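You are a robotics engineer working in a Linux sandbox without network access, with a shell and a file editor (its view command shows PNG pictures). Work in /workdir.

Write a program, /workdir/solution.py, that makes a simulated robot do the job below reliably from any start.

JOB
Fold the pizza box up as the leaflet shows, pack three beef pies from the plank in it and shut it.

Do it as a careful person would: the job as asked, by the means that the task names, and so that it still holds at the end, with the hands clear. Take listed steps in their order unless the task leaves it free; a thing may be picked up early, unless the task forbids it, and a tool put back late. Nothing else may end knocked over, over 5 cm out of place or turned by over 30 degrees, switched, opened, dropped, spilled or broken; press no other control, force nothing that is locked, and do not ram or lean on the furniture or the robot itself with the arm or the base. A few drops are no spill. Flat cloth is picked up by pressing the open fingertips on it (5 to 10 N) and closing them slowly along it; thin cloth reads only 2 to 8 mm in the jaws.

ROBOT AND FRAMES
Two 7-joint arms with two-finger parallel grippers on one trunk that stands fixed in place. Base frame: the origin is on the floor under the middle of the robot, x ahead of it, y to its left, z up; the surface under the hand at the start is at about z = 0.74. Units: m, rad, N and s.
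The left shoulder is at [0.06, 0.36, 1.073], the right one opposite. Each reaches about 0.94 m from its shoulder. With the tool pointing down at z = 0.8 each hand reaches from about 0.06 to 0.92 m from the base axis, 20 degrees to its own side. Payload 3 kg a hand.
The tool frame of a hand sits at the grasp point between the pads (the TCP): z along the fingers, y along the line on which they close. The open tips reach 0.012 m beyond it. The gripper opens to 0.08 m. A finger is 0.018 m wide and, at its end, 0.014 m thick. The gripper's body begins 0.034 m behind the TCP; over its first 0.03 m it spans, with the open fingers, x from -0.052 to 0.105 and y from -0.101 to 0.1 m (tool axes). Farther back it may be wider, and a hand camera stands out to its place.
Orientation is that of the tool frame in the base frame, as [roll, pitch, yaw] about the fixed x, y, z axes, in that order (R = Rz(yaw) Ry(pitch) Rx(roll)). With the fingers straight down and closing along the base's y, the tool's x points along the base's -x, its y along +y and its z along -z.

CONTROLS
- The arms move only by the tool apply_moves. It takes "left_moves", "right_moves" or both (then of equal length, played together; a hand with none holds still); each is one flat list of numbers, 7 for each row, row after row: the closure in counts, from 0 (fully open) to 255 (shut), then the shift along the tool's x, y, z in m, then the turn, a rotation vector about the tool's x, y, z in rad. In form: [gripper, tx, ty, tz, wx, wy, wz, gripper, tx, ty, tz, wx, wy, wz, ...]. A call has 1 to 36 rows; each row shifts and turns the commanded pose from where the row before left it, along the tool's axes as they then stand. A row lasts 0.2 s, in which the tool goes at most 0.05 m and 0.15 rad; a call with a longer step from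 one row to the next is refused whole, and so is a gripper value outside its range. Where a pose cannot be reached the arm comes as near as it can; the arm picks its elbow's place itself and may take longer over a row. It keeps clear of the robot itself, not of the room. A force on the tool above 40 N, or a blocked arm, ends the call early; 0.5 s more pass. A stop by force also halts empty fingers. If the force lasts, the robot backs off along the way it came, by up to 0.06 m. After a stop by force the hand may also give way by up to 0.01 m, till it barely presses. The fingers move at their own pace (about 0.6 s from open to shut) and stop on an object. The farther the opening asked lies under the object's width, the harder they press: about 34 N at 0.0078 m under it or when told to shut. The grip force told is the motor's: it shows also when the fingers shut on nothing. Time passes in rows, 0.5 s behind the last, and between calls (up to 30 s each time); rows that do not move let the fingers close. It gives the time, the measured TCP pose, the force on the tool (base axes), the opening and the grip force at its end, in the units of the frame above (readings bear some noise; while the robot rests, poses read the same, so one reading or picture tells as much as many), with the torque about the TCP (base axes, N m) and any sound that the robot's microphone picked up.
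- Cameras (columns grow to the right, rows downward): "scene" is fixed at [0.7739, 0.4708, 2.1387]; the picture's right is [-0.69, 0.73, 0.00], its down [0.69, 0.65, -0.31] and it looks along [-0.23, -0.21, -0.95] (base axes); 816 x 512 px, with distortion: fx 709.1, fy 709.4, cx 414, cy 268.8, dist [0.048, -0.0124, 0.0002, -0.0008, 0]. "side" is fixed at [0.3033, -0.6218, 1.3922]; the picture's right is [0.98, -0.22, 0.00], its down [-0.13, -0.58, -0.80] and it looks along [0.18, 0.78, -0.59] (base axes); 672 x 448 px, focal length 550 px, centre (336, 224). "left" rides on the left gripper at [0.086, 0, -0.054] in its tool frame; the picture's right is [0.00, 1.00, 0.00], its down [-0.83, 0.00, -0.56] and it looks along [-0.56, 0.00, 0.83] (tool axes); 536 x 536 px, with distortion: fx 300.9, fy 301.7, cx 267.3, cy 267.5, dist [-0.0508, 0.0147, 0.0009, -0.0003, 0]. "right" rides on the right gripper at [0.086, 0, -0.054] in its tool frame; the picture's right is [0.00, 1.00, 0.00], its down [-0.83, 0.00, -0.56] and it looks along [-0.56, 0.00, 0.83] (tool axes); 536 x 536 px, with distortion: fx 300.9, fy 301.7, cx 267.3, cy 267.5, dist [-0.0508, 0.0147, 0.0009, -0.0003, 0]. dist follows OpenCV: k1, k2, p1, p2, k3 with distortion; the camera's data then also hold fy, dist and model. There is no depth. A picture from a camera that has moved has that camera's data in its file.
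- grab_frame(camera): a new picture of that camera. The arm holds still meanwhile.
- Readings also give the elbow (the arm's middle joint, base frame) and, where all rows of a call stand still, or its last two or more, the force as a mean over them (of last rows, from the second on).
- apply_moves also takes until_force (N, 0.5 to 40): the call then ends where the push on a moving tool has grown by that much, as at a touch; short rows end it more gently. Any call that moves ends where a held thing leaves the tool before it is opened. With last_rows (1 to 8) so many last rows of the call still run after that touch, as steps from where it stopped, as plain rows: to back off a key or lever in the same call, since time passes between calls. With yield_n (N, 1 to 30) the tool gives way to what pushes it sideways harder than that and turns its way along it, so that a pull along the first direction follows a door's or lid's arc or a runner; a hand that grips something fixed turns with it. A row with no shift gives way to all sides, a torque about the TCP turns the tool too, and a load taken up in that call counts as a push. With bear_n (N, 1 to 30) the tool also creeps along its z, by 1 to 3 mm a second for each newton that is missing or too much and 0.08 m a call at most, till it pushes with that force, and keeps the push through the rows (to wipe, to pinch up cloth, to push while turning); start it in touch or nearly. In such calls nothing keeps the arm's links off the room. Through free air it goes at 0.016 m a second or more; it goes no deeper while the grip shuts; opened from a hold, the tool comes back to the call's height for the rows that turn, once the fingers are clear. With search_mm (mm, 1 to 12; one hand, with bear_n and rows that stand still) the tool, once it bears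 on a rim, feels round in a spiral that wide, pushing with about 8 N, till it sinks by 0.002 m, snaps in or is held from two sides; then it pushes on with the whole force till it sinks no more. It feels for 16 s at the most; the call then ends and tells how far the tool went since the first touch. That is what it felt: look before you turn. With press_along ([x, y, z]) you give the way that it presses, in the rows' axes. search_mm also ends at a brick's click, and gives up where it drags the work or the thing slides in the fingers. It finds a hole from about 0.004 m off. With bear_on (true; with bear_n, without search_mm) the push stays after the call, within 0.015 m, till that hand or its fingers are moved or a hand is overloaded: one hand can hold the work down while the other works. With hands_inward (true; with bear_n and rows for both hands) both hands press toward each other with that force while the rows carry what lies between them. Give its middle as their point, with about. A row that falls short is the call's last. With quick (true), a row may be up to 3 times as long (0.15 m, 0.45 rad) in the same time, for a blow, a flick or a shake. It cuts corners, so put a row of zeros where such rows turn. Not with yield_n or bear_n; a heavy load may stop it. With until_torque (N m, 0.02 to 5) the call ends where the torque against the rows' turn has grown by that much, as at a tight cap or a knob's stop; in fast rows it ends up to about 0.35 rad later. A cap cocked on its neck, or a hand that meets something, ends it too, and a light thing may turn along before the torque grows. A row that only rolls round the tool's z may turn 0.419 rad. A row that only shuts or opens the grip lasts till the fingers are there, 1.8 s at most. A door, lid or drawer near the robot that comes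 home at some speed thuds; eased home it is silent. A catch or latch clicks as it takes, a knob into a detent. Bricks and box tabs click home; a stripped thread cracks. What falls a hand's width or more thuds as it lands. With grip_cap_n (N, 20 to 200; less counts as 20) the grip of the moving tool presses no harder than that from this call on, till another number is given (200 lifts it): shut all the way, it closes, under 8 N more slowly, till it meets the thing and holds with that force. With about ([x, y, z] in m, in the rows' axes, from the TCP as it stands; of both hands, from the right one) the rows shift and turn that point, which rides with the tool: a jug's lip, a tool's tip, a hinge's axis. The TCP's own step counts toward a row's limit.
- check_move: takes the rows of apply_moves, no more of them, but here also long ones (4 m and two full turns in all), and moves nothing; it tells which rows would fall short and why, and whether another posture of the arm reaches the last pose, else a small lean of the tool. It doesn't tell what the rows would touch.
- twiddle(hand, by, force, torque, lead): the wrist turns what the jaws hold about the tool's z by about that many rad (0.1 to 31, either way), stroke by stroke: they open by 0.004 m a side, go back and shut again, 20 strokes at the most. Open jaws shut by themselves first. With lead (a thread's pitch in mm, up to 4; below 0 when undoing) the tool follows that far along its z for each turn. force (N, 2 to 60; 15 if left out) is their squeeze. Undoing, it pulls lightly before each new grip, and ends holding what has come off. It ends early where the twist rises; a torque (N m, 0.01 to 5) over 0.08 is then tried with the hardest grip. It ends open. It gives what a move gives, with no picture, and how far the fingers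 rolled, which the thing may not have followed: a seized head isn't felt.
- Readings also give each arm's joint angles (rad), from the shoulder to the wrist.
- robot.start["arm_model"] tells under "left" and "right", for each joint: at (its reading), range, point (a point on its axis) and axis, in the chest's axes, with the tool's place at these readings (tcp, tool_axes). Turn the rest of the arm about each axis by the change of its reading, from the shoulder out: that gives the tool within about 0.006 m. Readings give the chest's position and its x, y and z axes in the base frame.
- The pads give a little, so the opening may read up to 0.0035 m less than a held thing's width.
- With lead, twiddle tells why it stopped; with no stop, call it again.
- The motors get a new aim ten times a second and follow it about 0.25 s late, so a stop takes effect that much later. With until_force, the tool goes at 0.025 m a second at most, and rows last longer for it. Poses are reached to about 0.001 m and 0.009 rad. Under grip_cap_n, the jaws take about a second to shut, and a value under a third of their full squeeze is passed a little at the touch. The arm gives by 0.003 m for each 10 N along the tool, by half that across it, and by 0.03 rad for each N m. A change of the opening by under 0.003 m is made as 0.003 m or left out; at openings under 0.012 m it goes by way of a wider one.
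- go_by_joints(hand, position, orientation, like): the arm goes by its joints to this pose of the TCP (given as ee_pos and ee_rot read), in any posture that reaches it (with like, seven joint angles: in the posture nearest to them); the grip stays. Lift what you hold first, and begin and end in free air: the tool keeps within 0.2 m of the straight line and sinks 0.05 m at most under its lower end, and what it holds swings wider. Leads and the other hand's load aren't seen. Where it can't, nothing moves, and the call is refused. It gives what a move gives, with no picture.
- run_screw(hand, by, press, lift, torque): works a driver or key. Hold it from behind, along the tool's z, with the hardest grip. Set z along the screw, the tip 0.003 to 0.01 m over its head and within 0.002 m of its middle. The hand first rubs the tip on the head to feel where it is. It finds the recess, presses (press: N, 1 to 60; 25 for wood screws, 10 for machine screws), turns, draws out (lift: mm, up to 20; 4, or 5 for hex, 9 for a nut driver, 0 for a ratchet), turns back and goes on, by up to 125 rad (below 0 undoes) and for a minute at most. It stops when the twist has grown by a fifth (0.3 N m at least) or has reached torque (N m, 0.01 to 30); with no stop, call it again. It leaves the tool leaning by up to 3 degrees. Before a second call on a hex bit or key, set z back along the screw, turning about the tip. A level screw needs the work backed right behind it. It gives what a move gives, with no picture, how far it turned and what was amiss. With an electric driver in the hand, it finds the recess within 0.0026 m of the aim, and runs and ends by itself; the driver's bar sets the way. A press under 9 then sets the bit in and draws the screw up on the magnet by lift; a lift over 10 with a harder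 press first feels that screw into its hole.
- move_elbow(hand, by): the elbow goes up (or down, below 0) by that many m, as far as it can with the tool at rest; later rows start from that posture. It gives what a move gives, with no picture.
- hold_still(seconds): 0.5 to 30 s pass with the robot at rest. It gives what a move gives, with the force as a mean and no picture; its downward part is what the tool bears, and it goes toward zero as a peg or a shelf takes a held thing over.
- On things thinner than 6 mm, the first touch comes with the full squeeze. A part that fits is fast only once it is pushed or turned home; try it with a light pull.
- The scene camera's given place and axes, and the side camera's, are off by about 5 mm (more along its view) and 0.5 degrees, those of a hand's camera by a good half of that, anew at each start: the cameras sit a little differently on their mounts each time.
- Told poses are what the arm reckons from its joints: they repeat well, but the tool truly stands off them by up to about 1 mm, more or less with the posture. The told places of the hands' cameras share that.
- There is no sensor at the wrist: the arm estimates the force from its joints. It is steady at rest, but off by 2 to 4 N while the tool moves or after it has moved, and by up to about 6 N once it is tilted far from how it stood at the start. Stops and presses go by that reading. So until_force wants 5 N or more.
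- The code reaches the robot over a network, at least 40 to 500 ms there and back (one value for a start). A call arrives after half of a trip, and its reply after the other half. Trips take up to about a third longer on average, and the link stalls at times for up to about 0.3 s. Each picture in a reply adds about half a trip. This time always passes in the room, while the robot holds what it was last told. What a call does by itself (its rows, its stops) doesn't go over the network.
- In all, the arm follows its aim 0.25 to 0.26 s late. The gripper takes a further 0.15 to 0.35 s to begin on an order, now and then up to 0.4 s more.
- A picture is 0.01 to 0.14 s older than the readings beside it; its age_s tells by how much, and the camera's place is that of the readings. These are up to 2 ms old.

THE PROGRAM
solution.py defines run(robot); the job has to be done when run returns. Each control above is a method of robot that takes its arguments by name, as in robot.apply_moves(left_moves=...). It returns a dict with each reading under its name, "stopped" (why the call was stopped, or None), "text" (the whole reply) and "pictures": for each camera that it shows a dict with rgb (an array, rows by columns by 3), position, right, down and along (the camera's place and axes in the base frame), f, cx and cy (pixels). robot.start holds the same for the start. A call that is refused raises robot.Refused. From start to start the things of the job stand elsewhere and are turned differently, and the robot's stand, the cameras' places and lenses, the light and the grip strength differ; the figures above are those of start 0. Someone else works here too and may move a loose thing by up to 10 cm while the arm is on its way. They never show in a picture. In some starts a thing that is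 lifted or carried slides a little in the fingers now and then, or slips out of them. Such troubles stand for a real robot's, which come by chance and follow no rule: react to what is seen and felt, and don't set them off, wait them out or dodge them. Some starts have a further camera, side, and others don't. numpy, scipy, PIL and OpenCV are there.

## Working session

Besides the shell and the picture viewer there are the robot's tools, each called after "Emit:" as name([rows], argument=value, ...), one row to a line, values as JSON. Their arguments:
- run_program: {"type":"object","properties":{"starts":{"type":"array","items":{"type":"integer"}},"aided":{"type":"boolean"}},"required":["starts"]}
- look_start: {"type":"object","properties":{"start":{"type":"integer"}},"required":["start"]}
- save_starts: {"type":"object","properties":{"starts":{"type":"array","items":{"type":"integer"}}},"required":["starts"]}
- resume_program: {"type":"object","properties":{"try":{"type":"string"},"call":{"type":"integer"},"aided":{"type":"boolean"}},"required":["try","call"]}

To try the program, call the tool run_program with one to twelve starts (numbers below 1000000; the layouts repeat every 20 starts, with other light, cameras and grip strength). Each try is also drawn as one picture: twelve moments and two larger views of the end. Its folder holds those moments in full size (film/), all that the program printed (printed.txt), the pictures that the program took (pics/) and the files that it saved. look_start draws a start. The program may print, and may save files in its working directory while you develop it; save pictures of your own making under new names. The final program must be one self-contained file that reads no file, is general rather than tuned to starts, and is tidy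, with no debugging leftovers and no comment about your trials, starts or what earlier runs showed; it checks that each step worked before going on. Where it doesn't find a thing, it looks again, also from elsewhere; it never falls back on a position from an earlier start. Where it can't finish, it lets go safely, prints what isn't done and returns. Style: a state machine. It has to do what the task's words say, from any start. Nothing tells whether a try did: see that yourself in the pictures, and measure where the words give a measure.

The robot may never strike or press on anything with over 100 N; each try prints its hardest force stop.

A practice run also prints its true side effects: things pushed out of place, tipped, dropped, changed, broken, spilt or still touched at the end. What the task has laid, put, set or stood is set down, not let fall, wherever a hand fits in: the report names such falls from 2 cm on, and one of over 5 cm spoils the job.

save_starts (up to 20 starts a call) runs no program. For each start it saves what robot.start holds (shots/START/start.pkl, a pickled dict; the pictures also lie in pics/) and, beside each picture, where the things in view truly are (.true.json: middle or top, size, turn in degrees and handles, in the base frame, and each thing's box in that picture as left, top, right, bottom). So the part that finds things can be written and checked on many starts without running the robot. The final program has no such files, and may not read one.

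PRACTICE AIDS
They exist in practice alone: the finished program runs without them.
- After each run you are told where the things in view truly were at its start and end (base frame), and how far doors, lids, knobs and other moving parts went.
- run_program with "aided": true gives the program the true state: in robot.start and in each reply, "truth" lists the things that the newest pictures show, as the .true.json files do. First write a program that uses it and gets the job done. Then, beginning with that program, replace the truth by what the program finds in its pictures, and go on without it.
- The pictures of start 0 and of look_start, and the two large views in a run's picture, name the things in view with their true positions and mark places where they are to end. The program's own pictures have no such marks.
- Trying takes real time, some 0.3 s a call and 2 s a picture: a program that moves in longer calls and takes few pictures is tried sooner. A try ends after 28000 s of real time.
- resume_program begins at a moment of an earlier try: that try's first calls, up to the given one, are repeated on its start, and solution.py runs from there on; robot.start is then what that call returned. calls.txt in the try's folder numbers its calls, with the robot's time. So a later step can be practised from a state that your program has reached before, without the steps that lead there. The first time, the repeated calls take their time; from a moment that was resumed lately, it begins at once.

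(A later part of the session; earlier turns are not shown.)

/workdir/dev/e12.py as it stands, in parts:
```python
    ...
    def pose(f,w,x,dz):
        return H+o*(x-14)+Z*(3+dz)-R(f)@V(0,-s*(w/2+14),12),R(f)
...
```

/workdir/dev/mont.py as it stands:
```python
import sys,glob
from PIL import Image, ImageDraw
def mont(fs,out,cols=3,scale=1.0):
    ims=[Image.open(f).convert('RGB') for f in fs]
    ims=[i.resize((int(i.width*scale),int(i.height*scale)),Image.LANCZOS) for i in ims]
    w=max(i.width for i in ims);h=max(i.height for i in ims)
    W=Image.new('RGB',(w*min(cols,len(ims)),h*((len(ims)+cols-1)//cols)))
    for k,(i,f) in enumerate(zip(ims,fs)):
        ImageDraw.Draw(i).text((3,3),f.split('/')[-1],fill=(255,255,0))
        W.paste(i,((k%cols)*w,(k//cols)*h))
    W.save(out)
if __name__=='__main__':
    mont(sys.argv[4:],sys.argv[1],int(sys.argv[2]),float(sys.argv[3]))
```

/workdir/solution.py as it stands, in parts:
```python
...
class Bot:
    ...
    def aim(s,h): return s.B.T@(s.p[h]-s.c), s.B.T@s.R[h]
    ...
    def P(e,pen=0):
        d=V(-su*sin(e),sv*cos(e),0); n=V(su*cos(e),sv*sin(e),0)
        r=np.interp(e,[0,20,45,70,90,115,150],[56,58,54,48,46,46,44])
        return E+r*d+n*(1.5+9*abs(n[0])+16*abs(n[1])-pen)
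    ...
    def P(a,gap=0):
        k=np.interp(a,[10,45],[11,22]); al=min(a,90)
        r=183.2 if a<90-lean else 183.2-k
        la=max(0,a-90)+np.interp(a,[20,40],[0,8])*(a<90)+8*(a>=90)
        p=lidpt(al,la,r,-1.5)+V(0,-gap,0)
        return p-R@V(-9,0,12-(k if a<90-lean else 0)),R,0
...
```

Emit:
run_program(starts=[11,2,10,1,9,19], aided=true)

```text
start 11: the program ran to its end; ended at 101 s after 68 calls; force stops 0; side effects: none; picture: runs/048_start11/film.png
truly, at the start (base frame, m): pizza box middle [0.67, 0.062, 0.741], turned 142.0 degrees; beef pie middle [0.676, 0.449, 0.766], turned -50.0 degrees; pizza box inside top [0.669, 0.061, 0.743], turned 142.0 degrees; beef pie middle [0.578, 0.461, 0.766], turned -10.0 degrees; beef pie middle [0.774, 0.46, 0.766], turned -90.0 degrees; pizza box back wall middle [0.597, -0.033, 0.741], turned to -0.0 degrees (shut 90.0, open 0.0); pizza box right back ear middle [0.506, 0.038, 0.741], turned to 0.0 degrees (shut 90.0, open 0.0); pizza box left back ear middle [0.688, -0.103, 0.741], turned to 0.0 degrees (shut 90.0, open 0.0); pizza box lid middle [0.526, -0.124, 0.741], turned to 0.0 degrees (shut 90.0, open 0.0); pizza box right side middle [0.579, 0.133, 0.741], turned to 0.0 degrees (shut 90.0, open 0.0); pizza box left side middle [0.762, -0.008, 0.741], turned to 0.0 degrees (shut 90.0, open 0.0); pizza box right lid wing middle [0.44, -0.062, 0.741], turned to 0.0 degrees (shut 90.0, open 0.0); pizza box left lid wing middle [0.608, -0.192, 0.741], turned to 0.0 degrees (shut 90.0, open 0.0); pizza box front wall middle [0.744, 0.158, 0.741], turned to -0.0 degrees (shut 90.0, open 0.0); pizza box right front ear middle [0.654, 0.23, 0.741], turned to -0.0 degrees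 (shut 90.0, open 0.0); pizza box wall top middle [0.761, 0.18, 0.741], turned to -0.0 degrees (shut 90.0, open 0.0)
truly, at the end (base frame, m): pizza box middle [0.67, 0.062, 0.741], turned 142.0 degrees; beef pie middle [0.676, 0.449, 0.766], turned -50.0 degrees; pizza box inside top [0.669, 0.061, 0.743], turned 142.0 degrees; beef pie middle [0.578, 0.461, 0.766], turned -10.0 degrees; beef pie middle [0.774, 0.46, 0.766], turned -90.0 degrees; pizza box right front ear middle [0.654, 0.23, 0.741], turned to -0.0 degrees (shut 90.0, open 0.0); plank middle [0.676, 0.455, 0.746], turned 90.0 degrees; pizza box inner wall middle [0.778, 0.201, 0.741], turned to 0.0 degrees (shut 90.0, open 0.0); pizza box wall top middle [0.761, 0.18, 0.741], turned to -0.0 degrees (shut 90.0, open 0.0); pizza box front wall middle [0.744, 0.158, 0.741], turned to -0.0 degrees (shut 90.0, open 0.0); pizza box right side middle [0.579, 0.133, 0.741], turned to 0.0 degrees (shut 90.0, open 0.0); pizza box right back ear middle [0.506, 0.038, 0.741], turned to 0.0 degrees (shut 90.0, open 0.0); pizza box left front ear middle [0.837, 0.089, 0.741], turned to -0.0 degrees (shut 90.0, open 0.0); pizza box right lid wing middle [0.44, -0.062, 0.741], turned to 0.0 degrees (shut 90.0, open 0.0); box leaflet middle [1.001, 0.124, 0.873], turned -92.0 degrees; pizza box back wall middle [0.597, -0.033, 0.741], turned to -0.0 degrees (shut 90.0, open 0.0)
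truly, parts that move: pizza box back wall turns from 90 (shut) to 0 (open) degrees: -0 at the start, -0 to -0 on the way, -0 at the end; pizza box right back ear turns from 90 (shut) to 0 (open) degrees: 0 at the start, 0 to 0 on the way, 0 at the end; pizza box left back ear turns from 90 (shut) to 0 (open) degrees: 0 at the start, 0 to 0 on the way, 0 at the end; pizza box lid turns from 90 (shut) to 0 (open) degrees: 0 at the start, 0 to 0 on the way, 0 at the end; pizza box right side turns from 90 (shut) to 0 (open) degrees: 0 at the start, 0 to 0 on the way, 0 at the end; pizza box left side turns from 90 (shut) to 0 (open) degrees: 0 at the start, 0 to 0 on the way, 0 at the end; pizza box right lid wing turns from 90 (shut) to 0 (open) degrees: 0 at the start, 0 to 0 on the way, 0 at the end; pizza box left lid wing turns from 90 (shut) to 0 (open) degrees: 0 at the start, 0 to 0 on the way, 0 at the end

start 2: the program ran to its end; ended at 97 s after 70 calls; force stops 0; side effects: none; picture: runs/048_start2/film.png
truly, at the start (base frame, m): pizza box middle [0.652, 0.174, 0.741], turned 174.0 degrees; beef pie middle [0.641, 0.607, 0.766], turned 166.0 degrees; pizza box inside top [0.652, 0.172, 0.743], turned 174.0 degrees; beef pie middle [0.544, 0.626, 0.766], turned 126.0 degrees; beef pie middle [0.446, 0.621, 0.766], turned 86.0 degrees; pizza box right back ear middle [0.524, 0.067, 0.741], turned to 0.0 degrees (shut 90.0, open 0.0); pizza box back wall middle [0.639, 0.054, 0.741], turned to -0.0 degrees (shut 90.0, open 0.0); pizza box right lid wing middle [0.52, -0.052, 0.741], turned to 0.0 degrees (shut 90.0, open 0.0); pizza box lid middle [0.626, -0.061, 0.741], turned to 0.0 degrees (shut 90.0, open 0.0); plank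 middle [0.544, 0.62, 0.746], turned -94.0 degrees; pizza box right side middle [0.537, 0.187, 0.741], turned to 0.0 degrees (shut 90.0, open 0.0); pizza box left back ear middle [0.753, 0.042, 0.741], turned to 0.0 degrees (shut 90.0, open 0.0); pizza box left lid wing middle [0.73, -0.076, 0.741], turned to 0.0 degrees (shut 90.0, open 0.0); pizza box lid flap middle [0.613, -0.171, 0.741], turned to 0.0 degrees (shut 90.0, open 0.0); pizza box left side middle [0.767, 0.161, 0.741], turned to 0.0 degrees (shut 90.0, open 0.0); pizza box right front ear middle [0.551, 0.309, 0.741], turned to -0.0 degrees (shut 90.0, open 0.0)
truly, at the end (base frame, m): pizza box middle [0.652, 0.174, 0.741], turned 174.0 degrees; beef pie middle [0.641, 0.607, 0.766], turned 166.0 degrees; pizza box inside top [0.652, 0.172, 0.743], turned 174.0 degrees; beef pie middle [0.544, 0.626, 0.766], turned 126.0 degrees; beef pie middle [0.446, 0.621, 0.766], turned 86.0 degrees; pizza box left side middle [0.767, 0.161, 0.741], turned to 0.0 degrees (shut 90.0, open 0.0); pizza box right front ear middle [0.551, 0.309, 0.741], turned to -0.0 degrees (shut 90.0, open 0.0); pizza box back wall middle [0.639, 0.054, 0.741], turned to -0.0 degrees (shut 90.0, open 0.0); pizza box left back ear middle [0.753, 0.042, 0.741], turned to 0.0 degrees (shut 90.0, open 0.0); pizza box front wall middle [0.666, 0.294, 0.741], turned to -0.0 degrees (shut 90.0, open 0.0); pizza box right side middle [0.537, 0.187, 0.741], turned to 0.0 degrees (shut 90.0, open 0.0); pizza box left front ear middle [0.781, 0.283, 0.741], turned to -0.0 degrees (shut 90.0, open 0.0); pizza box wall top middle [0.669, 0.321, 0.741], turned to -0.0 degrees (shut 90.0, open 0.0); box leaflet middle [0.905, 0.182, 0.873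], turned -88.0 degrees; pizza box right back ear middle [0.524, 0.067, 0.741], turned to 0.0 degrees (shut 90.0, open 0.0); pizza box inner wall middle [0.672, 0.348, 0.741], turned to 0.0 degrees (shut 90.0, open 0.0)
truly, parts that move: pizza box right back ear turns from 90 (shut) to 0 (open) degrees: 0 at the start, 0 to 0 on the way, 0 at the end; pizza box back wall turns from 90 (shut) to 0 (open) degrees: -0 at the start, -0 to -0 on the way, -0 at the end; pizza box right lid wing turns from 90 (shut) to 0 (open) degrees: 0 at the start, 0 to 0 on the way, 0 at the end; pizza box lid turns from 90 (shut) to 0 (open) degrees: 0 at the start, 0 to 0 on the way, 0 at the end; pizza box right side turns from 90 (shut) to 0 (open) degrees: 0 at the start, 0 to 0 on the way, 0 at the end; pizza box left back ear turns from 90 (shut) to 0 (open) degrees: 0 at the start, 0 to 0 on the way, 0 at the end; pizza box left lid wing turns from 90 (shut) to 0 (open) degrees: 0 at the start, 0 to 0 on the way, 0 at the end; pizza box lid flap turns from 90 (shut) to 0 (open) degrees: 0 at the start, 0 to 0 on the way, 0 at the end

start 10: the program ran to its end; ended at 101 s after 67 calls; force stops 0; side effects: none; picture: runs/048_start10/film.png
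truly, at the start (base frame, m): pizza box middle [0.606, 0.196, 0.741], turned 171.0 degrees; beef pie middle [0.68, 0.505, 0.766], turned -94.0 degrees; pizza box inside top [0.606, 0.194, 0.743], turned 171.0 degrees; beef pie middle [0.581, 0.499, 0.766], turned -54.0 degrees; beef pie middle [0.484, 0.517, 0.766], turned -14.0 degrees; pizza box right back ear middle [0.474, 0.095, 0.741], turned to 0.0 degrees (shut 90.0, open 0.0); pizza box right lid wing middle [0.465, -0.024, 0.741], turned to 0.0 degrees (shut 90.0, open 0.0); pizza box back wall middle [0.588, 0.077, 0.741], turned to -0.0 degrees (shut 90.0, open 0.0); pizza box lid middle [0.57, -0.037, 0.741], turned to 0.0 degrees (shut 90.0, open 0.0); pizza box right side middle [0.492, 0.214, 0.741], turned to 0.0 degrees (shut 90.0, open 0.0); pizza box left back ear middle [0.702, 0.06, 0.741], turned to 0.0 degrees (shut 90.0, open 0.0); pizza box lid flap middle [0.553, -0.147, 0.741], turned to 0.0 degrees (shut 90.0, open 0.0); pizza box left lid wing middle [0.674, -0.057, 0.741], turned to 0.0 degrees (shut 90.0, open 0.0); plank middle [0.581, 0.505, 0.746], turned 86.0 degrees; pizza box left side middle [0.72, 0.178, 0.741], turned to 0.0 degrees (shut 90.0, open 0.0); pizza box right front ear middle [0.511, 0.335, 0.741], turned to -0.0 degrees (shut 90.0, open 0.0)
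truly, at the end (base frame, m): pizza box middle [0.606, 0.196, 0.741], turned 171.0 degrees; beef pie middle [0.68, 0.505, 0.766], turned -94.0 degrees; pizza box inside top [0.606, 0.194, 0.743], turned 171.0 degrees; beef pie middle [0.581, 0.499, 0.766], turned -54.0 degrees; beef pie middle [0.484, 0.517, 0.766], turned -14.0 degrees; pizza box front wall middle [0.625, 0.315, 0.741], turned to -0.0 degrees (shut 90.0, open 0.0); pizza box wall top middle [0.629, 0.342, 0.741], turned to -0.0 degrees (shut 90.0, open 0.0); pizza box inner wall middle [0.633, 0.369, 0.741], turned to 0.0 degrees (shut 90.0, open 0.0); pizza box right front ear middle [0.511, 0.335, 0.741], turned to -0.0 degrees (shut 90.0, open 0.0); pizza box left front ear middle [0.739, 0.299, 0.741], turned to -0.0 degrees (shut 90.0, open 0.0); pizza box right side middle [0.492, 0.214, 0.741], turned to 0.0 degrees (shut 90.0, open 0.0); plank middle [0.581, 0.505, 0.746], turned 86.0 degrees; pizza box left side middle [0.72, 0.178, 0.741], turned to 0.0 degrees (shut 90.0, open 0.0); pizza box right back ear middle [0.474, 0.095, 0.741], turned to 0.0 degrees (shut 90.0, open 0.0); box leaflet middle [0.875, 0.22, 0.873], turned -92.0 degrees; pizza box back wall middle [0.588, 0.077, 0.741], turned to -0.0 degrees (shut 90.0, open 0.0)
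truly, parts that move: pizza box right back ear turns from 90 (shut) to 0 (open) degrees: 0 at the start, 0 to 0 on the way, 0 at the end; pizza box right lid wing turns from 90 (shut) to 0 (open) degrees: 0 at the start, 0 to 0 on the way, 0 at the end; pizza box back wall turns from 90 (shut) to 0 (open) degrees: -0 at the start, -0 to -0 on the way, -0 at the end; pizza box lid turns from 90 (shut) to 0 (open) degrees: 0 at the start, 0 to 0 on the way, 0 at the end; pizza box right side turns from 90 (shut) to 0 (open) degrees: 0 at the start, 0 to 0 on the way, 0 at the end; pizza box left back ear turns from 90 (shut) to 0 (open) degrees: 0 at the start, 0 to 0 on the way, 0 at the end; pizza box lid flap turns from 90 (shut) to 0 (open) degrees: 0 at the start, 0 to 0 on the way, 0 at the end; pizza box left lid wing turns from 90 (shut) to 0 (open) degrees: 0 at the start, 0 to 0 on the way, 0 at the end

start 1: the program ran to its end; ended at 123 s after 68 calls; force stops 0; side effects: pressed on wallx+ with the arm or base; picture: runs/048_start1/film.png
truly, at the start (base frame, m): pizza box middle [0.531, 0.166, 0.741], turned -172.0 degrees; beef pie middle [0.501, 0.479, 0.766], turned 73.0 degrees; pizza box inside top [0.532, 0.165, 0.743], turned -172.0 degrees; beef pie middle [0.689, 0.423, 0.766], turned 153.0 degrees; beef pie middle [0.598, 0.463, 0.766], turned 113.0 degrees; pizza box back wall middle [0.549, 0.047, 0.741], turned to -0.0 degrees (shut 90.0, open 0.0); pizza box left back ear middle [0.663, 0.064, 0.741], turned to 0.0 degrees (shut 90.0, open 0.0); pizza box right back ear middle [0.434, 0.031, 0.741], turned to 0.0 degrees (shut 90.0, open 0.0); pizza box left side middle [0.646, 0.183, 0.741], turned to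 0.0 degrees (shut 90.0, open 0.0); pizza box right side middle [0.417, 0.15, 0.741], turned to 0.0 degrees (shut 90.0, open 0.0); pizza box lid middle [0.565, -0.068, 0.741], turned to 0.0 degrees (shut 90.0, open 0.0); pizza box left lid wing middle [0.671, -0.055, 0.741], turned to 0.0 degrees (shut 90.0, open 0.0); pizza box right lid wing middle [0.461, -0.086, 0.741], turned to 0.0 degrees (shut 90.0, open 0.0); pizza box front wall middle [0.514, 0.286, 0.741], turned to -0.0 degrees (shut 90.0, open 0.0); pizza box wall top middle [0.51, 0.313, 0.741], turned to -0.0 degrees (shut 90.0, open 0.0); pizza box left front ear middle [0.628, 0.304, 0.741], turned to -0.0 degrees (shut 90.0, open 0.0)
truly, at the end (base frame, m): pizza box middle [0.531, 0.166, 0.741], turned -172.0 degrees; beef pie middle [0.501, 0.479, 0.766], turned 73.0 degrees; pizza box inside top [0.532, 0.165, 0.743], turned -172.0 degrees; beef pie middle [0.689, 0.423, 0.766], turned 153.0 degrees; beef pie middle [0.598, 0.463, 0.766], turned 113.0 degrees; pizza box front wall middle [0.514, 0.286, 0.741], turned to -0.0 degrees (shut 90.0, open 0.0); pizza box left front ear middle [0.628, 0.304, 0.741], turned to -0.0 degrees (shut 90.0, open 0.0); pizza box wall top middle [0.51, 0.313, 0.741], turned to -0.0 degrees (shut 90.0, open 0.0); pizza box left side middle [0.646, 0.183, 0.741], turned to 0.0 degrees (shut 90.0, open 0.0); pizza box right front ear middle [0.399, 0.271, 0.741], turned to -0.0 degrees (shut 90.0, open 0.0); pizza box inner wall middle [0.506, 0.339, 0.741], turned to 0.0 degrees (shut 90.0, open 0.0); pizza box right side middle [0.417, 0.15, 0.741], turned to 0.0 degrees (shut 90.0, open 0.0); pizza box back wall middle [0.549, 0.047, 0.741], turned to -0.0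 degrees (shut 90.0, open 0.0); pizza box left back ear middle [0.663, 0.064, 0.741], turned to 0.0 degrees (shut 90.0, open 0.0); plank middle [0.596, 0.457, 0.746], turned -107.0 degrees; pizza box right back ear middle [0.434, 0.031, 0.741], turned to 0.0 degrees (shut 90.0, open 0.0)
truly, parts that move: pizza box back wall turns from 90 (shut) to 0 (open) degrees: -0 at the start, -0 to -0 on the way, -0 at the end; pizza box left back ear turns from 90 (shut) to 0 (open) degrees: 0 at the start, 0 to 0 on the way, 0 at the end; pizza box right back ear turns from 90 (shut) to 0 (open) degrees: 0 at the start, 0 to 0 on the way, 0 at the end; pizza box left side turns from 90 (shut) to 0 (open) degrees: 0 at the start, 0 to 0 on the way, 0 at the end; pizza box right side turns from 90 (shut) to 0 (open) degrees: 0 at the start, 0 to 0 on the way, 0 at the end; pizza box lid turns from 90 (shut) to 0 (open) degrees: 0 at the start, 0 to 0 on the way, 0 at the end; pizza box left lid wing turns from 90 (shut) to 0 (open) degrees: 0 at the start, 0 to 0 on the way, 0 at the end; pizza box right lid wing turns from 90 (shut) to 0 (open) degrees: 0 at the start, 0 to 0 on the way, 0 at the end

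start 9: the program ran to its end; ended at 91 s after 70 calls; force stops 0; side effects: none; picture: runs/048_start9/film.png
truly, at the start (base frame, m): pizza box middle [0.415, -0.004, 0.741], turned -172.0 degrees; beef pie middle [0.537, 0.335, 0.766], turned 138.0 degrees; pizza box inside top [0.416, -0.006, 0.743], turned -172.0 degrees; beef pie middle [0.635, 0.337, 0.766], turned 178.0 degrees; beef pie middle [0.441, 0.31, 0.766], turned 98.0 degrees; pizza box back wall middle [0.432, -0.124, 0.741], turned to -0.0 degrees (shut 90.0, open 0.0); pizza box left back ear middle [0.546, -0.108, 0.741], turned to 0.0 degrees (shut 90.0, open 0.0); pizza box left side middle [0.53, 0.012, 0.741], turned to 0.0 degrees (shut 90.0, open 0.0); pizza box lid middle [0.448, -0.238, 0.741], turned to 0.0 degrees (shut 90.0, open 0.0); pizza box left lid wing middle [0.553, -0.227, 0.741], turned to 0.0 degrees (shut 90.0, open 0.0); plank middle [0.538, 0.329, 0.746], turned -82.0 degrees; pizza box right back ear middle [0.318, -0.14, 0.741], turned to 0.0 degrees (shut 90.0, open 0.0); pizza box right side middle [0.301, -0.021, 0.741], turned to 0.0 degrees (shut 90.0, open 0.0); pizza box front wall middle [0.399, 0.115, 0.741], turned to -0.0 degrees (shut 90.0, open 0.0); pizza box left front ear middle [0.513, 0.133, 0.741], turned to -0.0 degrees (shut 90.0, open 0.0); pizza box inner wall middle [0.391, 0.169, 0.741], turned to 0.0 degrees (shut 90.0, open 0.0)
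truly, at the end (base frame, m): pizza box middle [0.415, -0.004, 0.741], turned -172.0 degrees; beef pie middle [0.537, 0.335, 0.766], turned 138.0 degrees; pizza box inside top [0.416, -0.006, 0.743], turned -172.0 degrees; beef pie middle [0.635, 0.337, 0.766], turned 178.0 degrees; beef pie middle [0.441, 0.31, 0.766], turned 98.0 degrees; plank middle [0.538, 0.329, 0.746], turned -82.0 degrees; pizza box right front ear middle [0.284, 0.101, 0.741], turned to -0.0 degrees (shut 90.0, open 0.0); pizza box inner wall middle [0.391, 0.169, 0.741], turned to 0.0 degrees (shut 90.0, open 0.0); pizza box wall top middle [0.395, 0.142, 0.741], turned to -0.0 degrees (shut 90.0, open 0.0); pizza box front wall middle [0.399, 0.115, 0.741], turned to -0.0 degrees (shut 90.0, open 0.0); pizza box left front ear middle [0.513, 0.133, 0.741], turned to -0.0 degrees (shut 90.0, open 0.0); pizza box right side middle [0.301, -0.021, 0.741], turned to 0.0 degrees (shut 90.0, open 0.0); pizza box left side middle [0.53, 0.012, 0.741], turned to 0.0 degrees (shut 90.0, open 0.0); box leaflet middle [0.859, 0.061, 0.873], turned -106.0 degrees; pizza box right back ear middle [0.318, -0.14, 0.741], turned to 0.0 degrees (shut 90.0, open 0.0); pizza box back wall middle [0.432, -0.124, 0.741], turned to -0.0 degrees (shut 90.0, open 0.0)
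truly, parts that move: pizza box back wall turns from 90 (shut) to 0 (open) degrees: -0 at the start, -0 to -0 on the way, -0 at the end; pizza box left back ear turns from 90 (shut) to 0 (open) degrees: 0 at the start, 0 to 0 on the way, 0 at the end; pizza box left side turns from 90 (shut) to 0 (open) degrees: 0 at the start, 0 to 0 on the way, 0 at the end; pizza box lid turns from 90 (shut) to 0 (open) degrees: 0 at the start, 0 to 0 on the way, 0 at the end; pizza box left lid wing turns from 90 (shut) to 0 (open) degrees: 0 at the start, 0 to 0 on the way, 0 at the end; pizza box right back ear turns from 90 (shut) to 0 (open) degrees: 0 at the start, 0 to 0 on the way, 0 at the end; pizza box right side turns from 90 (shut) to 0 (open) degrees: 0 at the start, 0 to 0 on the way, 0 at the end; pizza box front wall turns from 90 (shut) to 0 (open) degrees: -0 at the start, -0 to -0 on the way, -0 at the end

start 19: the program ran to its end; ended at 102 s after 67 calls; force stops 0; side effects: none; picture: runs/048_start19/film.png
truly, at the start (base frame, m): pizza box middle [0.415, -0.019, 0.741], turned 177.0 degrees; beef pie middle [0.425, 0.348, 0.766], turned -37.0 degrees; pizza box inside top [0.415, -0.02, 0.743], turned 177.0 degrees; beef pie middle [0.6, 0.26, 0.766], turned -117.0 degrees; beef pie middle [0.507, 0.293, 0.766], turned -77.0 degrees; box leaflet middle [0.851, 0.019, 0.873], turned -87.0 degrees; plank middle [0.51, 0.298, 0.746], turned 63.0 degrees; pizza box left side middle [0.531, -0.025, 0.741], turned to 0.0 degrees (shut 90.0, open 0.0); pizza box left back ear middle [0.524, -0.145, 0.741], turned to 0.0 degrees (shut 90.0, open 0.0); pizza box left front ear middle [0.537, 0.098, 0.741], turned to -0.0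 degrees (shut 90.0, open 0.0); pizza box inner wall middle [0.424, 0.156, 0.741], turned to 0.0 degrees (shut 90.0, open 0.0); pizza box wall top middle [0.423, 0.129, 0.741], turned to -0.0 degrees (shut 90.0, open 0.0); pizza box front wall middle [0.421, 0.102, 0.741], turned to -0.0 degrees (shut 90.0, open 0.0); pizza box left lid wing middle [0.509, -0.263, 0.741], turned to 0.0 degrees (shut 90.0, open 0.0); pizza box back wall middle [0.409, -0.139, 0.741], turned to -0.0 degrees (shut 90.0, open 0.0); pizza box right front ear middle [0.306, 0.11, 0.741], turned to -0.0 degrees (shut 90.0, open 0.0)
truly, at the end (base frame, m): pizza box middle [0.415, -0.019, 0.741], turned 177.0 degrees; beef pie middle [0.425, 0.348, 0.766], turned -37.0 degrees; pizza box inside top [0.415, -0.02, 0.743], turned 177.0 degrees; beef pie middle [0.6, 0.26, 0.766], turned -117.0 degrees; beef pie middle [0.507, 0.293, 0.766], turned -77.0 degrees; plank middle [0.51, 0.298, 0.746], turned 63.0 degrees; pizza box inner wall middle [0.424, 0.156, 0.741], turned to 0.0 degrees (shut 90.0, open 0.0); pizza box left front ear middle [0.537, 0.098, 0.741], turned to -0.0 degrees (shut 90.0, open 0.0); pizza box wall top middle [0.423, 0.129, 0.741], turned to -0.0 degrees (shut 90.0, open 0.0); pizza box front wall middle [0.421, 0.102, 0.741], turned to -0.0 degrees (shut 90.0, open 0.0); pizza box right front ear middle [0.306, 0.11, 0.741], turned to -0.0 degrees (shut 90.0, open 0.0); pizza box left side middle [0.531, -0.025, 0.741], turned to 0.0 degrees (shut 90.0, open 0.0); pizza box right side middle [0.3, -0.013, 0.741], turned to -0.0 degrees (shut 90.0, open 0.0); box leaflet middle [0.851, 0.019, 0.873], turned -87.0 degrees; pizza box left back ear middle [0.524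, -0.145, 0.741], turned to 0.0 degrees (shut 90.0, open 0.0); pizza box back wall middle [0.409, -0.139, 0.741], turned to -0.0 degrees (shut 90.0, open 0.0)
truly, parts that move: pizza box left side turns from 90 (shut) to 0 (open) degrees: 0 at the start, 0 to 0 on the way, 0 at the end; pizza box left back ear turns from 90 (shut) to 0 (open) degrees: 0 at the start, 0 to 0 on the way, 0 at the end; pizza box left front ear turns from 90 (shut) to 0 (open) degrees: -0 at the start, -0 to -0 on the way, -0 at the end; pizza box inner wall turns from 90 (shut) to 0 (open) degrees: 0 at the start, 0 to 0 on the way, 0 at the end; pizza box wall top turns from 90 (shut) to 0 (open) degrees: -0 at the start, -0 to -0 on the way, -0 at the end; pizza box front wall turns from 90 (shut) to 0 (open) degrees: -0 at the start, -0 to -0 on the way, -0 at the end; pizza box left lid wing turns from 90 (shut) to 0 (open) degrees: 0 at the start, 0 to 0 on the way, 0 at the end; pizza box back wall turns from 90 (shut) to 0 (open) degrees: -0 at the start, -0 to -0 on the way, -0 at the end
```

```bash
cd /workdir; for d in runs/048_*; do grep -E "^(=|x )|NOTE" $d/log.txt | cut -c1-150; grep STOP $d/log.txt | cut -c1-110 | sort | uniq -c | sort -rn | head -3; done
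```

```text
x 450 far right
= -270  1  2 ( 120   19) |  2  1 (  70   15) |  1  2 (  36   15) |  1  2 (  32    5) elb y 0.16 -0.33
= -200  1  1 (  80   16) |  1  2 (  -2   10) |  1  2 ( -40    1) |  1  2 ( -29   -1) elb y 0.18 -0.32
= -120  1  1 (  -7   13) | 41 29 ( -12   36) |  1  2 ( -63   20) |  2  1 ( -34   10) elb y 0.22 -0.28
= 0  1  2 ( -19   32) | 57 33 ( -18  -84) |  1  2 ( -75 -113) |  2  2 (  21  -97) elb y 0.32 -0.32
= 120  2  3 (   6  -73) |  4  1 (   6  -94) |  1  1 ( -31 -108) |  1  1 (  63  -99) elb y 0.42 -0.25
= 200  1  1 (-292  -54) |  1  2 (  42  -75) |  1  1 (  38  -79) |  1  2 (   8  -77) elb y 0.40 -0.19
= 280 138 197 ( 213  -15) | 74 77 ( 170  -43) | 97 51 ( 170  -15) | 58 107 ( 170  -12) elb y 0.54 -0.11
      2   STOP stopped in row 2 (left hand): the arm was blocked (forearm on something outside); the comm the left for
      2   STOP stopped in row 2 (left hand): the arm was blocked (forearm on something outside); the comm left hand ou
      2   STOP  left hand out of reach, approached as far as the arm can: row 1 (row 1: the arm would meet the robot's
x 450 far left
= -270 32  1 (  -6  320) | 14  2 (  28  144) | 28 10 (   7   22) | 112 128 (  10   21) elb y 0.11 -0.31
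= -200  1  0 (  47  -19) |  1  1 (  83   60) |  1  1 (  84  177) |  1  1 (  80  199) elb y 0.19 -0.22
= -120  3  1 (  87  -25) |  1  2 ( 104  -32) |  1  1 ( 118  -10) |  1  1 ( 112  -12) elb y 0.26 -0.38
= 0  2  2 ( 103    8) |  2  2 ( 136   24) |  1  2 ( 153   64) |  3  3 ( 141  -14) elb y 0.35 -0.32
= 120  1  2 (-105   25) |  1  2 ( -98   43) |  2  2 ( -93   83) |  2  2 ( -67   51) elb y 0.23 -0.21
= 200  0  2 (-104   59) |  1  3 ( -99   72) |  1  2 ( -92  112) |  1  2 ( -55   99) elb y 0.26 -0.15
= 280  1  2 (-109   68) |  1  1 (-106   79) |  1  1 (-110  121) |  1  1 ( -59  115) elb y 0.28 -0.10
      2   STOP  right hand out of reach, approached as far as the arm can: row 1 (row 1: the arm would meet the robot'
      1   STOP stopped in row 2 (right hand): the arm was blocked (arm near the robot's body); the comman
      1   STOP  right hand out of reach, approached as far as the arm can: row 7 (row 7: joint 2, 4 at its end (1 is a
x 560 far left
= -270 167 87 (   2   -5) | 153 69 (  -0   -1) | 176 73 (   1    1) | 144 72 (  -1   -2) elb y 0.15 -0.35
= -200 114 70 (   0    0) | 75 28 (   1   -0) | 99 29 (   1    4) | 107 84 (   0    1) elb y 0.15 -0.32
= -120  1  1 ( -14   -2) | 37 36 (  77    1) |  1  1 (  44   36) |  1  1 (  20   -7) elb y 0.17 -0.33
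= 0  1  1 (  35   34) | 31 31 ( 144   41) |  1  1 ( 141   78) |  1  1 ( 138   43) elb y 0.34 -0.25
= 120  2  1 (  60   69) | 27 26 ( 208   77) |  1  2 ( 200  118) |  1  1 ( 197  101) elb y 0.45 -0.16
= 200  2  1 ( 211   74) | 21 10 ( 222   82) |  1  2 ( 211  123) |  1  2 ( 208  115) elb y 0.50 -0.11
= 280  2  1 (  57   36) |  1  1 (   8   44) |  1  2 (  13   79) |  2  1 (  10   78) elb y 0.34 -0.09
      9   STOP  left hand out of reach, approached as far as the arm can: row 1 (row 1: the arm is stretched; short by
      3   STOP stopped in row 2 (left hand): the arm was blocked (arm near the other arm); the commanded 
      3   STOP  left hand out of reach, approached as far as the arm can: row 2 (row 2: the arm is stretched; short by
x 390 far right
= -270  1  2 ( 102    7) |  1  1 (   6    2) |  2  1 ( -32   -2) |  2  1 ( -26   -1) elb y 0.14 -0.34
= -200  1  1 (   8   -2) |  2  1 (  -8   19) |  2  2 ( -49   11) |  1  0 ( -32   -1) elb y 0.18 -0.33
= -120  1  1 ( -17   20) | 29  1 ( -24   34) |  1  1 ( -74   22) |  2  1 ( -33    6) elb y 0.24 -0.29
= 0  2  1 ( -10   30) | 49 31 ( -12  -80) |  1  1 ( -61 -115) |  1  2 (  52  -88) elb y 0.35 -0.32
= 120  0  2 (-310  -81) |  1  2 (-317  -96) |  1  1 (-319 -120) |  1  2 (-306 -110) elb y 0.21 -0.27
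= 200 163 157 (-308  -90) |  1  2 (-319  -92) |  1  1 (-300 -108) | 77 40 (-241 -104) elb y 0.20 -0.20
= 280 162 205 (-307  -91) | 142 156 (-306  -97) | 166 135 (-306  -99) | 70 87 (-306  -95) elb y 0.07 -0.20
      4   STOP  left hand out of reach, approached as far as the arm can: row 1 (row 1: joint 4 at its end (1 is at th
      2   STOP  left hand out of reach, approached as far as the arm can: row 1 (row 1: the arm would meet the robot's
      1   STOP stopped in row 7 (left hand): the arm was blocked (forearm on something outside); the comm the left for
x 560 far right
= -270  2  1 (  94   15) |  2  2 (  72   12) |  4  1 (  52    7) |  3  1 (  52    5) elb y 0.16 -0.32
= -200  1  1 ( 100   14) | 12  1 (-111   19) |  1  1 (-147   11) |  2  1 (-142    7) elb y 0.09 -0.30
= -120  2  1 (-100   17) | 51 30 (-101   49) |  2  1 (-145   31) |  2  2 (-134   25) elb y 0.14 -0.25
= 0 45 35 ( -95   13) | 55 34 (-102 -133) |  1  2 (-141 -133) |  2  1 (-123 -130) elb y 0.19 -0.33
= 120  1  1 (-114  -27) | 20  1 (-126 -103) |  2  3 (-137  -33) |  2  2 (-139  -15) elb y 0.21 -0.17
= 200 70 113 ( -46    0) | 57 88 (  46   -2) | 57 111 (  62   -1) | 79 106 (  18   -2) elb y 0.34 -0.15
= 280 100 177 ( -66   -0) | 80 164 ( -44    0) | 84 187 ( -22   -0) | 72 153 ( -47   -0) elb y 0.30 -0.15
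     10   STOP  right hand out of reach, approached as far as the arm can: row 1 (row 1: the arm is stretched; short b
      3   STOP  left hand out of reach, approached as far as the arm can: row 2 (row 2: the arm would meet the other a
      2   STOP  left hand out of reach, approached as far as the arm can: row 1 (row 1: the arm would meet the other a
x 390 far left
= -270 239 172 (  53 -283) | 187 148 (  59 -284) | 170 173 (  67 -283) | 115 78 (  70 -283) elb y 0.21 -0.66
= -200 191 191 (  53 -275) | 142 170 (  59 -275) | 133 194 (  66 -274) | 81 126 (  71 -274) elb y 0.23 -0.66
= -120  1  1 (  54  316) |  1  1 (  82  322) |  2  1 ( 106  321) |  2  1 (  94  311) elb y 0.25 -0.20
= 0  2  2 (  68  -57) |  2  1 ( 115  -49) |  2  2 ( 143  -20) |  1  1 ( 118   13) elb y 0.34 -0.32
= 120  1  2 (  77  -26) |  1  1 ( 160  -11) |  1  1 ( 185   27) |  1  2 ( 164   12) elb y 0.44 -0.24
= 200  1  2 (-114   -8) |  1  1 (-105    8) |  1  2 (-101   47) |  2  1 ( -22   33) elb y 0.30 -0.19
= 280  1  1 ( -90    3) |  1  1 ( -84   18) |  1  1 ( -87   57) |  1  1 (   5   46) elb y 0.35 -0.13
     10   STOP  right hand out of reach, approached as far as the arm can: row 1 (row 1: the arm would meet the robot'
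      2   STOP  right hand out of reach, approached as far as the arm can: row 2 (row 2: the arm would meet the robot'
      1   STOP stopped in row 4 (left hand): the arm was blocked (forearm on something outside); the comm the left for
```

```bash
cd /workdir; ls shots/2/pics shots/10/pics | grep png; python dev/mont.py pics/m.png 2 0.9 shots/2/pics/*scene.png shots/10/pics/*scene.png shots/2/pics/*right.png shots/10/pics/*right.png
```

```text
000_left.png
000_right.png
000_scene.png
000_side.png
000_left.png
000_right.png
000_scene.png
000_side.png
```

View /workdir/pics/m.png

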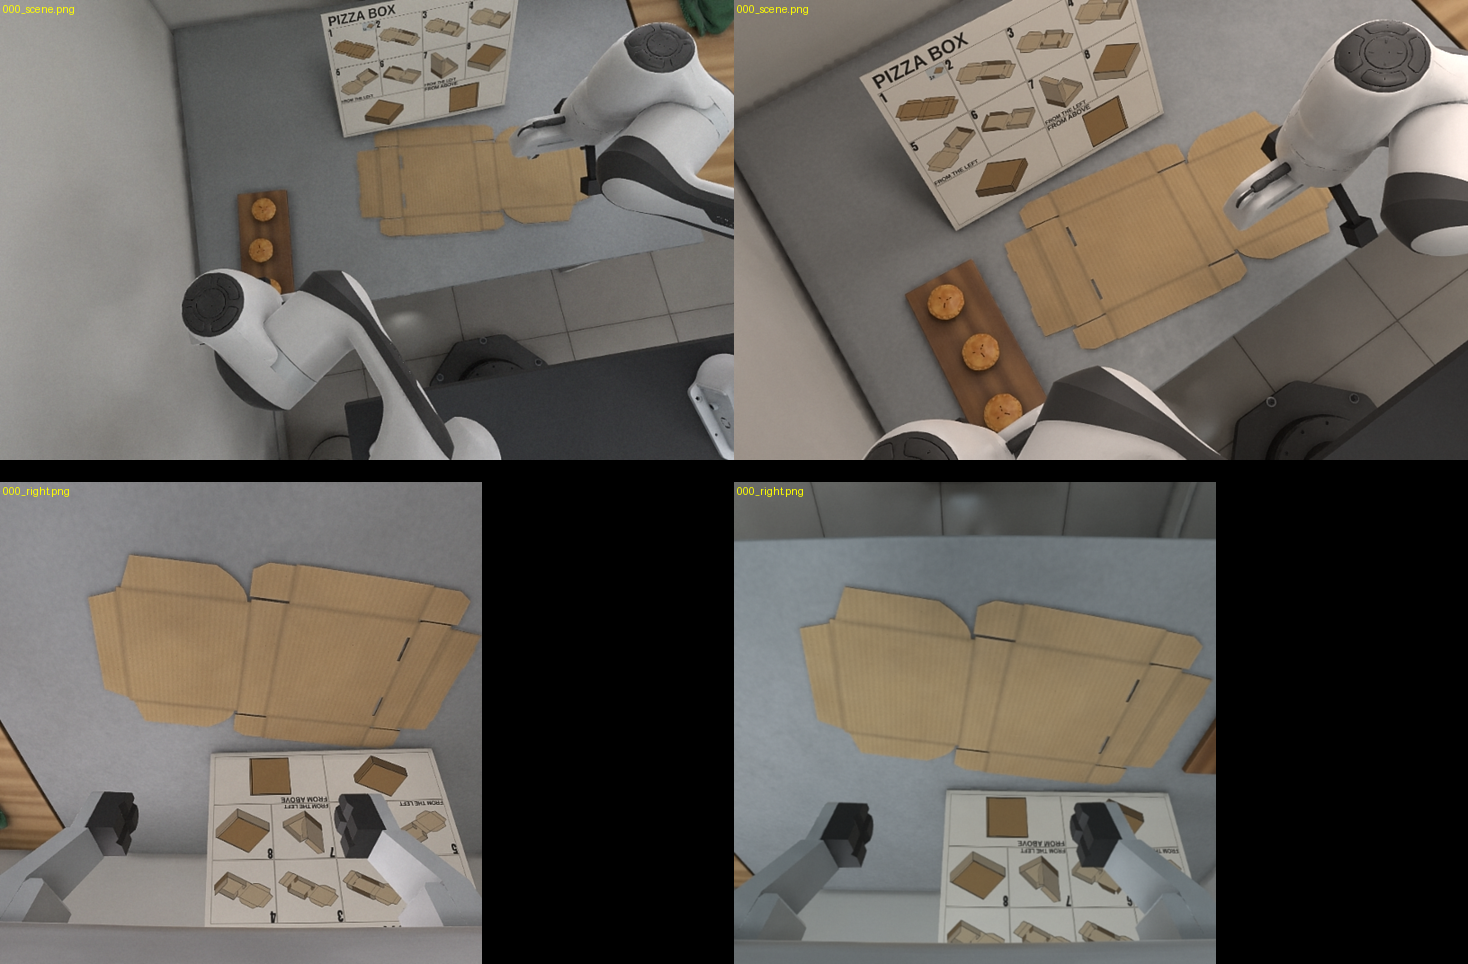

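```bash
mkdir -p /workdir/src; cd /workdir; df -h . | tail -1; cat > src/a_head.py <<'E'
"""Fold a pizza box as its leaflet shows, pack three pies in it and shut it.

Lengths are in mm and angles in degrees. The box frame has its origin on the table under the middle of the
box's floor, u across the box (away from the robot), v toward the front wall and z up.
"""
import cv2
import numpy as np
from scipy.spatial.transform import Rotation

HANDS = ('left', 'right')
SHOULDER = {'left': (60.0, 360.0), 'right': (60.0, -360.0)}
TABLE_Z = 740.0
UP = np.array([0.0, 0.0, 1.0])
TIP = 12.0              # the fingertips reach this far beyond the TCP
FINGER_HALF = 9.0       # half the width of a finger
FINGER_THICK = 14.0

CARD = 3.0
SIDE_HINGE, SIDE_DEPTH = 91.5, 47.5
EAR_HINGE = 93.2
WALL_HINGE, WALL_HEIGHT = 96.5, 48.3
TOP_WIDTH, INNER_DEPTH = 6.7, 45.0
LID_LENGTH = 183.2
WING_HINGE, WING_DEPTH = 87.1, 38.0
FLAP_DEPTH = 37.5
FLAP_HINGE = WALL_HINGE + WALL_HEIGHT + LID_LENGTH
SIDE = {1: 'far', -1: 'near'}
END = {1: 'front', -1: 'back'}


def vec(*values):
    return np.array(values, float)


def sin(angle):
    return np.sin(np.radians(angle))


def cos(angle):
    return np.cos(np.radians(angle))


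def turn(rotation_vector):
    """The matrix of a rotation vector given in degrees."""
    return Rotation.from_rotvec(np.radians(rotation_vector)).as_matrix()


def tool(yaw, lean=(0, 0)):
    """Fingers down. At yaw 0 the camera is on the robot's side; the wrist leans toward (u, v) by `lean`."""
    return turn((-lean[1], lean[0], 0)) @ turn((0, 0, yaw)) @ np.diag([-1.0, 1.0, -1.0])


class Trouble(Exception):
    """A step could not go on as planned."""


class Frame:
    """A place and heading on the table."""

    def __init__(self, x=0.0, y=0.0, heading=0.0):
        self.origin = vec(x, y, TABLE_Z)
        self.heading = heading
        self.axes = turn((0, 0, heading))

    def to_base(self, points):
        return np.asarray(points, float) @ self.axes.T + self.origin

    def from_base(self, points):
        return (np.asarray(points, float) - self.origin) @ self.axes


E
cat > src/b_arms.py <<'E'
class Arms:
    """Moves the hands through waypoints (place, orientation, opening) given in a frame on the table.

    A waypoint may leave out its last entries or hold None: these stay as they are.
    """

    def __init__(self, robot):
        self.robot = robot
        self.reply = robot.start
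        self.frame = Frame()
        self.clicks = 0
        self.aim = {hand: self.measured(hand) for hand in HANDS}
        self.opening = {hand: min(80.0, self.width(hand)) for hand in HANDS}

    def measured(self, hand):
        return (1000 * vec(*self.reply[hand + '_ee_pos']),
                Rotation.from_euler('xyz', self.reply[hand + '_ee_rot']).as_matrix())

    def place(self, hand):
        return self.frame.from_base(self.measured(hand)[0])

    def aimed(self, hand):
        place, axes = self.aim[hand]
        return self.frame.from_base(place), self.frame.axes.T @ axes

    def give(self, hand):
        """How far the hand is pushed off its aim."""
        return self.place(hand) - self.aimed(hand)[0]

    def width(self, hand):
        return 1000 * self.reply[hand + '_grip_width']

    def grip_force(self, hand):
        return self.reply[hand + '_gripper_force']

    def _take(self, reply):
        self.reply = reply
        heard = [line for line in reply['text'].splitlines() if 'heard' in line]
        self.clicks += sum(line.count('click') for line in heard)

    def _filled(self, hand, way):
        (place, axes), opening, full = self.aim[hand], self.opening[hand], []
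        for point in [way] if isinstance(way, tuple) else way:
            p, r, w = point + (None,) * (3 - len(point))
            place = place if p is None else self.frame.to_base(p)
            axes = axes if r is None else self.frame.axes @ r
            opening = opening if w is None else w
            full.append((place, axes, opening))
        return full

    def move(self, ways, step=40.0, swing=7.5):
        """Play the hands' ways together, in rows of at most `step` mm and `swing` degrees."""
        ways = {hand: self._filled(hand, way) for hand, way in ways.items()}
        poses = {hand: [self.aim[hand] + (self.opening[hand],)] for hand in ways}
        for index in range(max(map(len, ways.values()))):
            legs = {}
            for hand, way in ways.items():
                (p0, r0, _), (p1, r1, opening) = poses[hand][-1], way[min(index, len(way) - 1)]
                legs[hand] = p0, r0, p1 - p0, Rotation.from_matrix(r0.T @ r1).as_rotvec(degrees=True), opening
            size = max(max(np.linalg.norm(leg[2]) / step, np.linalg.norm(leg[3]) / swing) for leg in legs.values())
            count = max(1, int(np.ceil(size - 1e-6)))
            for hand, (p0, r0, shift, spin, opening) in legs.items():
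                poses[hand] += [(p0 + shift * k / count, r0 @ turn(spin * k / count), opening)
                                for k in range(1, count + 1)]
        for first in range(0, len(next(iter(poses.values()))) - 1, 36):
            self._play({hand: chain[first:first + 37] for hand, chain in poses.items()})

    def _play(self, chains):
        rows = {}
        for hand, chain in chains.items():
            rows[hand + '_moves'] = [
                float(value) for (p0, r0, _), (p1, r1, opening) in zip(chain, chain[1:])
                for value in (round(255 * (1 - opening / 80)), *(r0.T @ (p1 - p0) / 1000),
                              *Rotation.from_matrix(r0.T @ r1).as_rotvec())]
        self._take(self.robot.apply_moves(**rows))
        why = self.reply['stopped'] or ('out of reach' if 'out of reach' in self.reply['text'] else None)
        for hand, chain in chains.items():
            self.aim[hand] = self.measured(hand) if why else chain[-1][:2]
            self.opening[hand] = chain[-1][2]
        if why:
            raise Trouble(why)

    def fly(self, ways, **pace):
        """Move through free air, and reckon on from where the hands arrive."""
        self.move(ways, **pace)
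        for hand in ways:
            place, axes = self.measured(hand)
            astray = Rotation.from_matrix(axes.T @ self.aim[hand][1]).magnitude() > 0.015
            self.aim[hand] = place, axes if astray else self.aim[hand][1]

    def grip(self, hand, opening):
        self.move({hand: [(None, None, opening)] * 4})

    def wait(self, seconds):
        self._take(self.robot.hold_still(seconds=seconds))

    def lift_elbows(self):
        """Bring back elbows that have swung aside, where they could meet the room."""
        for hand in HANDS:
            reach = self.measured(hand)[0][:2] - SHOULDER[hand]
            elbow = 1000 * vec(*self.reply[hand + '_elbow'][:2]) - SHOULDER[hand]
            if abs(reach[0] * elbow[1] - reach[1] * elbow[0]) > 70 * np.linalg.norm(reach):
                self._take(self.robot.move_elbow(hand=hand, by=0.3))
                self.aim[hand] = self.measured(hand)

    def press(self, hand, u, v, axes, opening, depth, hover=110):
        """Set the fingertips on flat card and aim `depth` below it."""
        corners = [(x, y, TIP) for x in (-FINGER_HALF, FINGER_HALF)
                   for y in (-opening / 2 - FINGER_THICK, opening / 2 + FINGER_THICK)]
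        touch = CARD - min((axes @ corner)[2] for corner in corners)
        self.fly({hand: [(vec(u, v, hover), axes, opening), (vec(u, v, touch + 8),), (vec(u, v, touch + 3),)]})
        self.move({hand: (vec(u, v, touch - depth),)}, step=2.5)
        if abs(self.give(hand)[2] - depth) > 3.5:
            raise Trouble('the fingertips did not come down on flat card')

    def rise(self, hand, height=110):
        place, _ = self.aimed(hand)
        self.fly({hand: [(place + 6 * UP,), (place + 14 * UP,), (vec(*place[:2], max(height, place[2] + 14)),)]})


E
cat > src/e_fold.py <<'E'
class Crease:
    """A crease that lies on the table, with a flap of the given depth beyond it."""

    def __init__(self, hinge, outward, depth):
        self.hinge, self.outward, self.depth = vec(*hinge, 0), vec(*outward, 0), depth

    def tool(self, yaw, lean_out=0):
        return tool(yaw, lean_out * self.outward[:2])

    def finger(self, out, height, axes):
        """The waypoint that puts the fingers' lower edge, on the side that faces the crease, at this spot."""
        edge = vec(-FINGER_HALF * np.sign((axes.T @ self.outward)[0]), 0, TIP)
        return self.hinge + out * self.outward + height * UP - axes @ edge, axes

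    def push_spot(self, angle, lead, below_rim=11):
        """Where that edge pushes the flap when it stands at `angle`; `lead` is how far it aims into the card."""
        s, c, half = sin(angle), cos(angle), CARD / 2
        if angle < 90:
            drop = np.interp(angle, (20, 60), (8, below_rim))
            return self.depth * c + half * s - lead, max(2.0, half + self.depth * s - half * c - drop)
        reach = self.depth - below_rim
        return reach * c + (half - lead) * s, half + reach * s - (half - lead) * c


def lid_point(back, lid, along, off=0.0):
    """The point `along` the lid from its hinge and `off` its middle plane, inward, at these two crease angles."""
    def way(angle):
        return vec(0, -cos(angle), sin(angle))
    return vec(0, -WALL_HINGE, CARD / 2) + WALL_HEIGHT * way(back) + along * way(back + lid) + off * way(back + lid + 90)


def inner_wall_point(front, top, inner, along):
    """(v, z) of a point on the inner wall's outer face."""
    def way(angle):
        return vec(cos(angle), sin(angle))
    heading = front + top + inner
    return (vec(WALL_HINGE, CARD / 2) + WALL_HEIGHT * way(front) + TOP_WIDTH * way(front + top)
            + along * way(heading) + CARD / 2 * way(heading - 90))


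class Folder:
    """The hand movements that fold the card. Creases spring back by about half, so most are bent too far."""

    SKIM = 0.6      # height of a fingertip that is to catch the edge of flat card

    def __init__(self, arms):
        self.arms = arms

    def buckle(self, creases, squeeze, top):
        """Squeeze the flat card between both hands and lift its edges, so that both flaps start to fold."""
        arms = self.arms
        axes = {hand: crease.tool(0, -6) for hand, crease in creases.items()}
        depth = next(iter(creases.values())).depth

        def through(spots):
            return {hand: [crease.finger(*spot, axes[hand]) + (40,) for spot in spots(hand)]
                    for hand, crease in creases.items()}

        def up_when_pushed(hand):
            return creases[hand].outward[0]

        arms.fly(through(lambda hand: [(depth + 8, 70), (depth + 6, 8), (depth + 6, 3), (depth + 6, 3)]))
        arms.move(through(lambda hand: [(depth + 4, self.SKIM)] * 2 + [
            (depth - inward, self.SKIM + rise - up_when_pushed(hand) * offset)
            for inward, rise, offset in ((-1, 0, 0), (1, 0, 0), (3, 0.2, 0.5), (4, 1.5, 1), (5, 3, 1))]))
        give = {hand: arms.give(hand) for hand in creases}
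        out = {hand: give[hand] @ crease.outward for hand, crease in creases.items()}
        mean_out = np.mean(list(out.values()))
        if not 2.5 < mean_out < 9.5:
            raise Trouble('the fingers did not meet both edges of the card')

        def arc(hand):
            for angle, share in ((5, .75), (7, .9), (10, 1), (10, 1), (13, 1), (13, 1), (17, 1), (21, .95),
                                 (21, .95), (26, .85), (33, .75), (top, .65)):
                scale = share * squeeze / mean_out
                radius = depth - 5 + out[hand] * (1 - scale)
                yield radius * cos(angle), self.SKIM + radius * sin(angle) - scale * give[hand][2]
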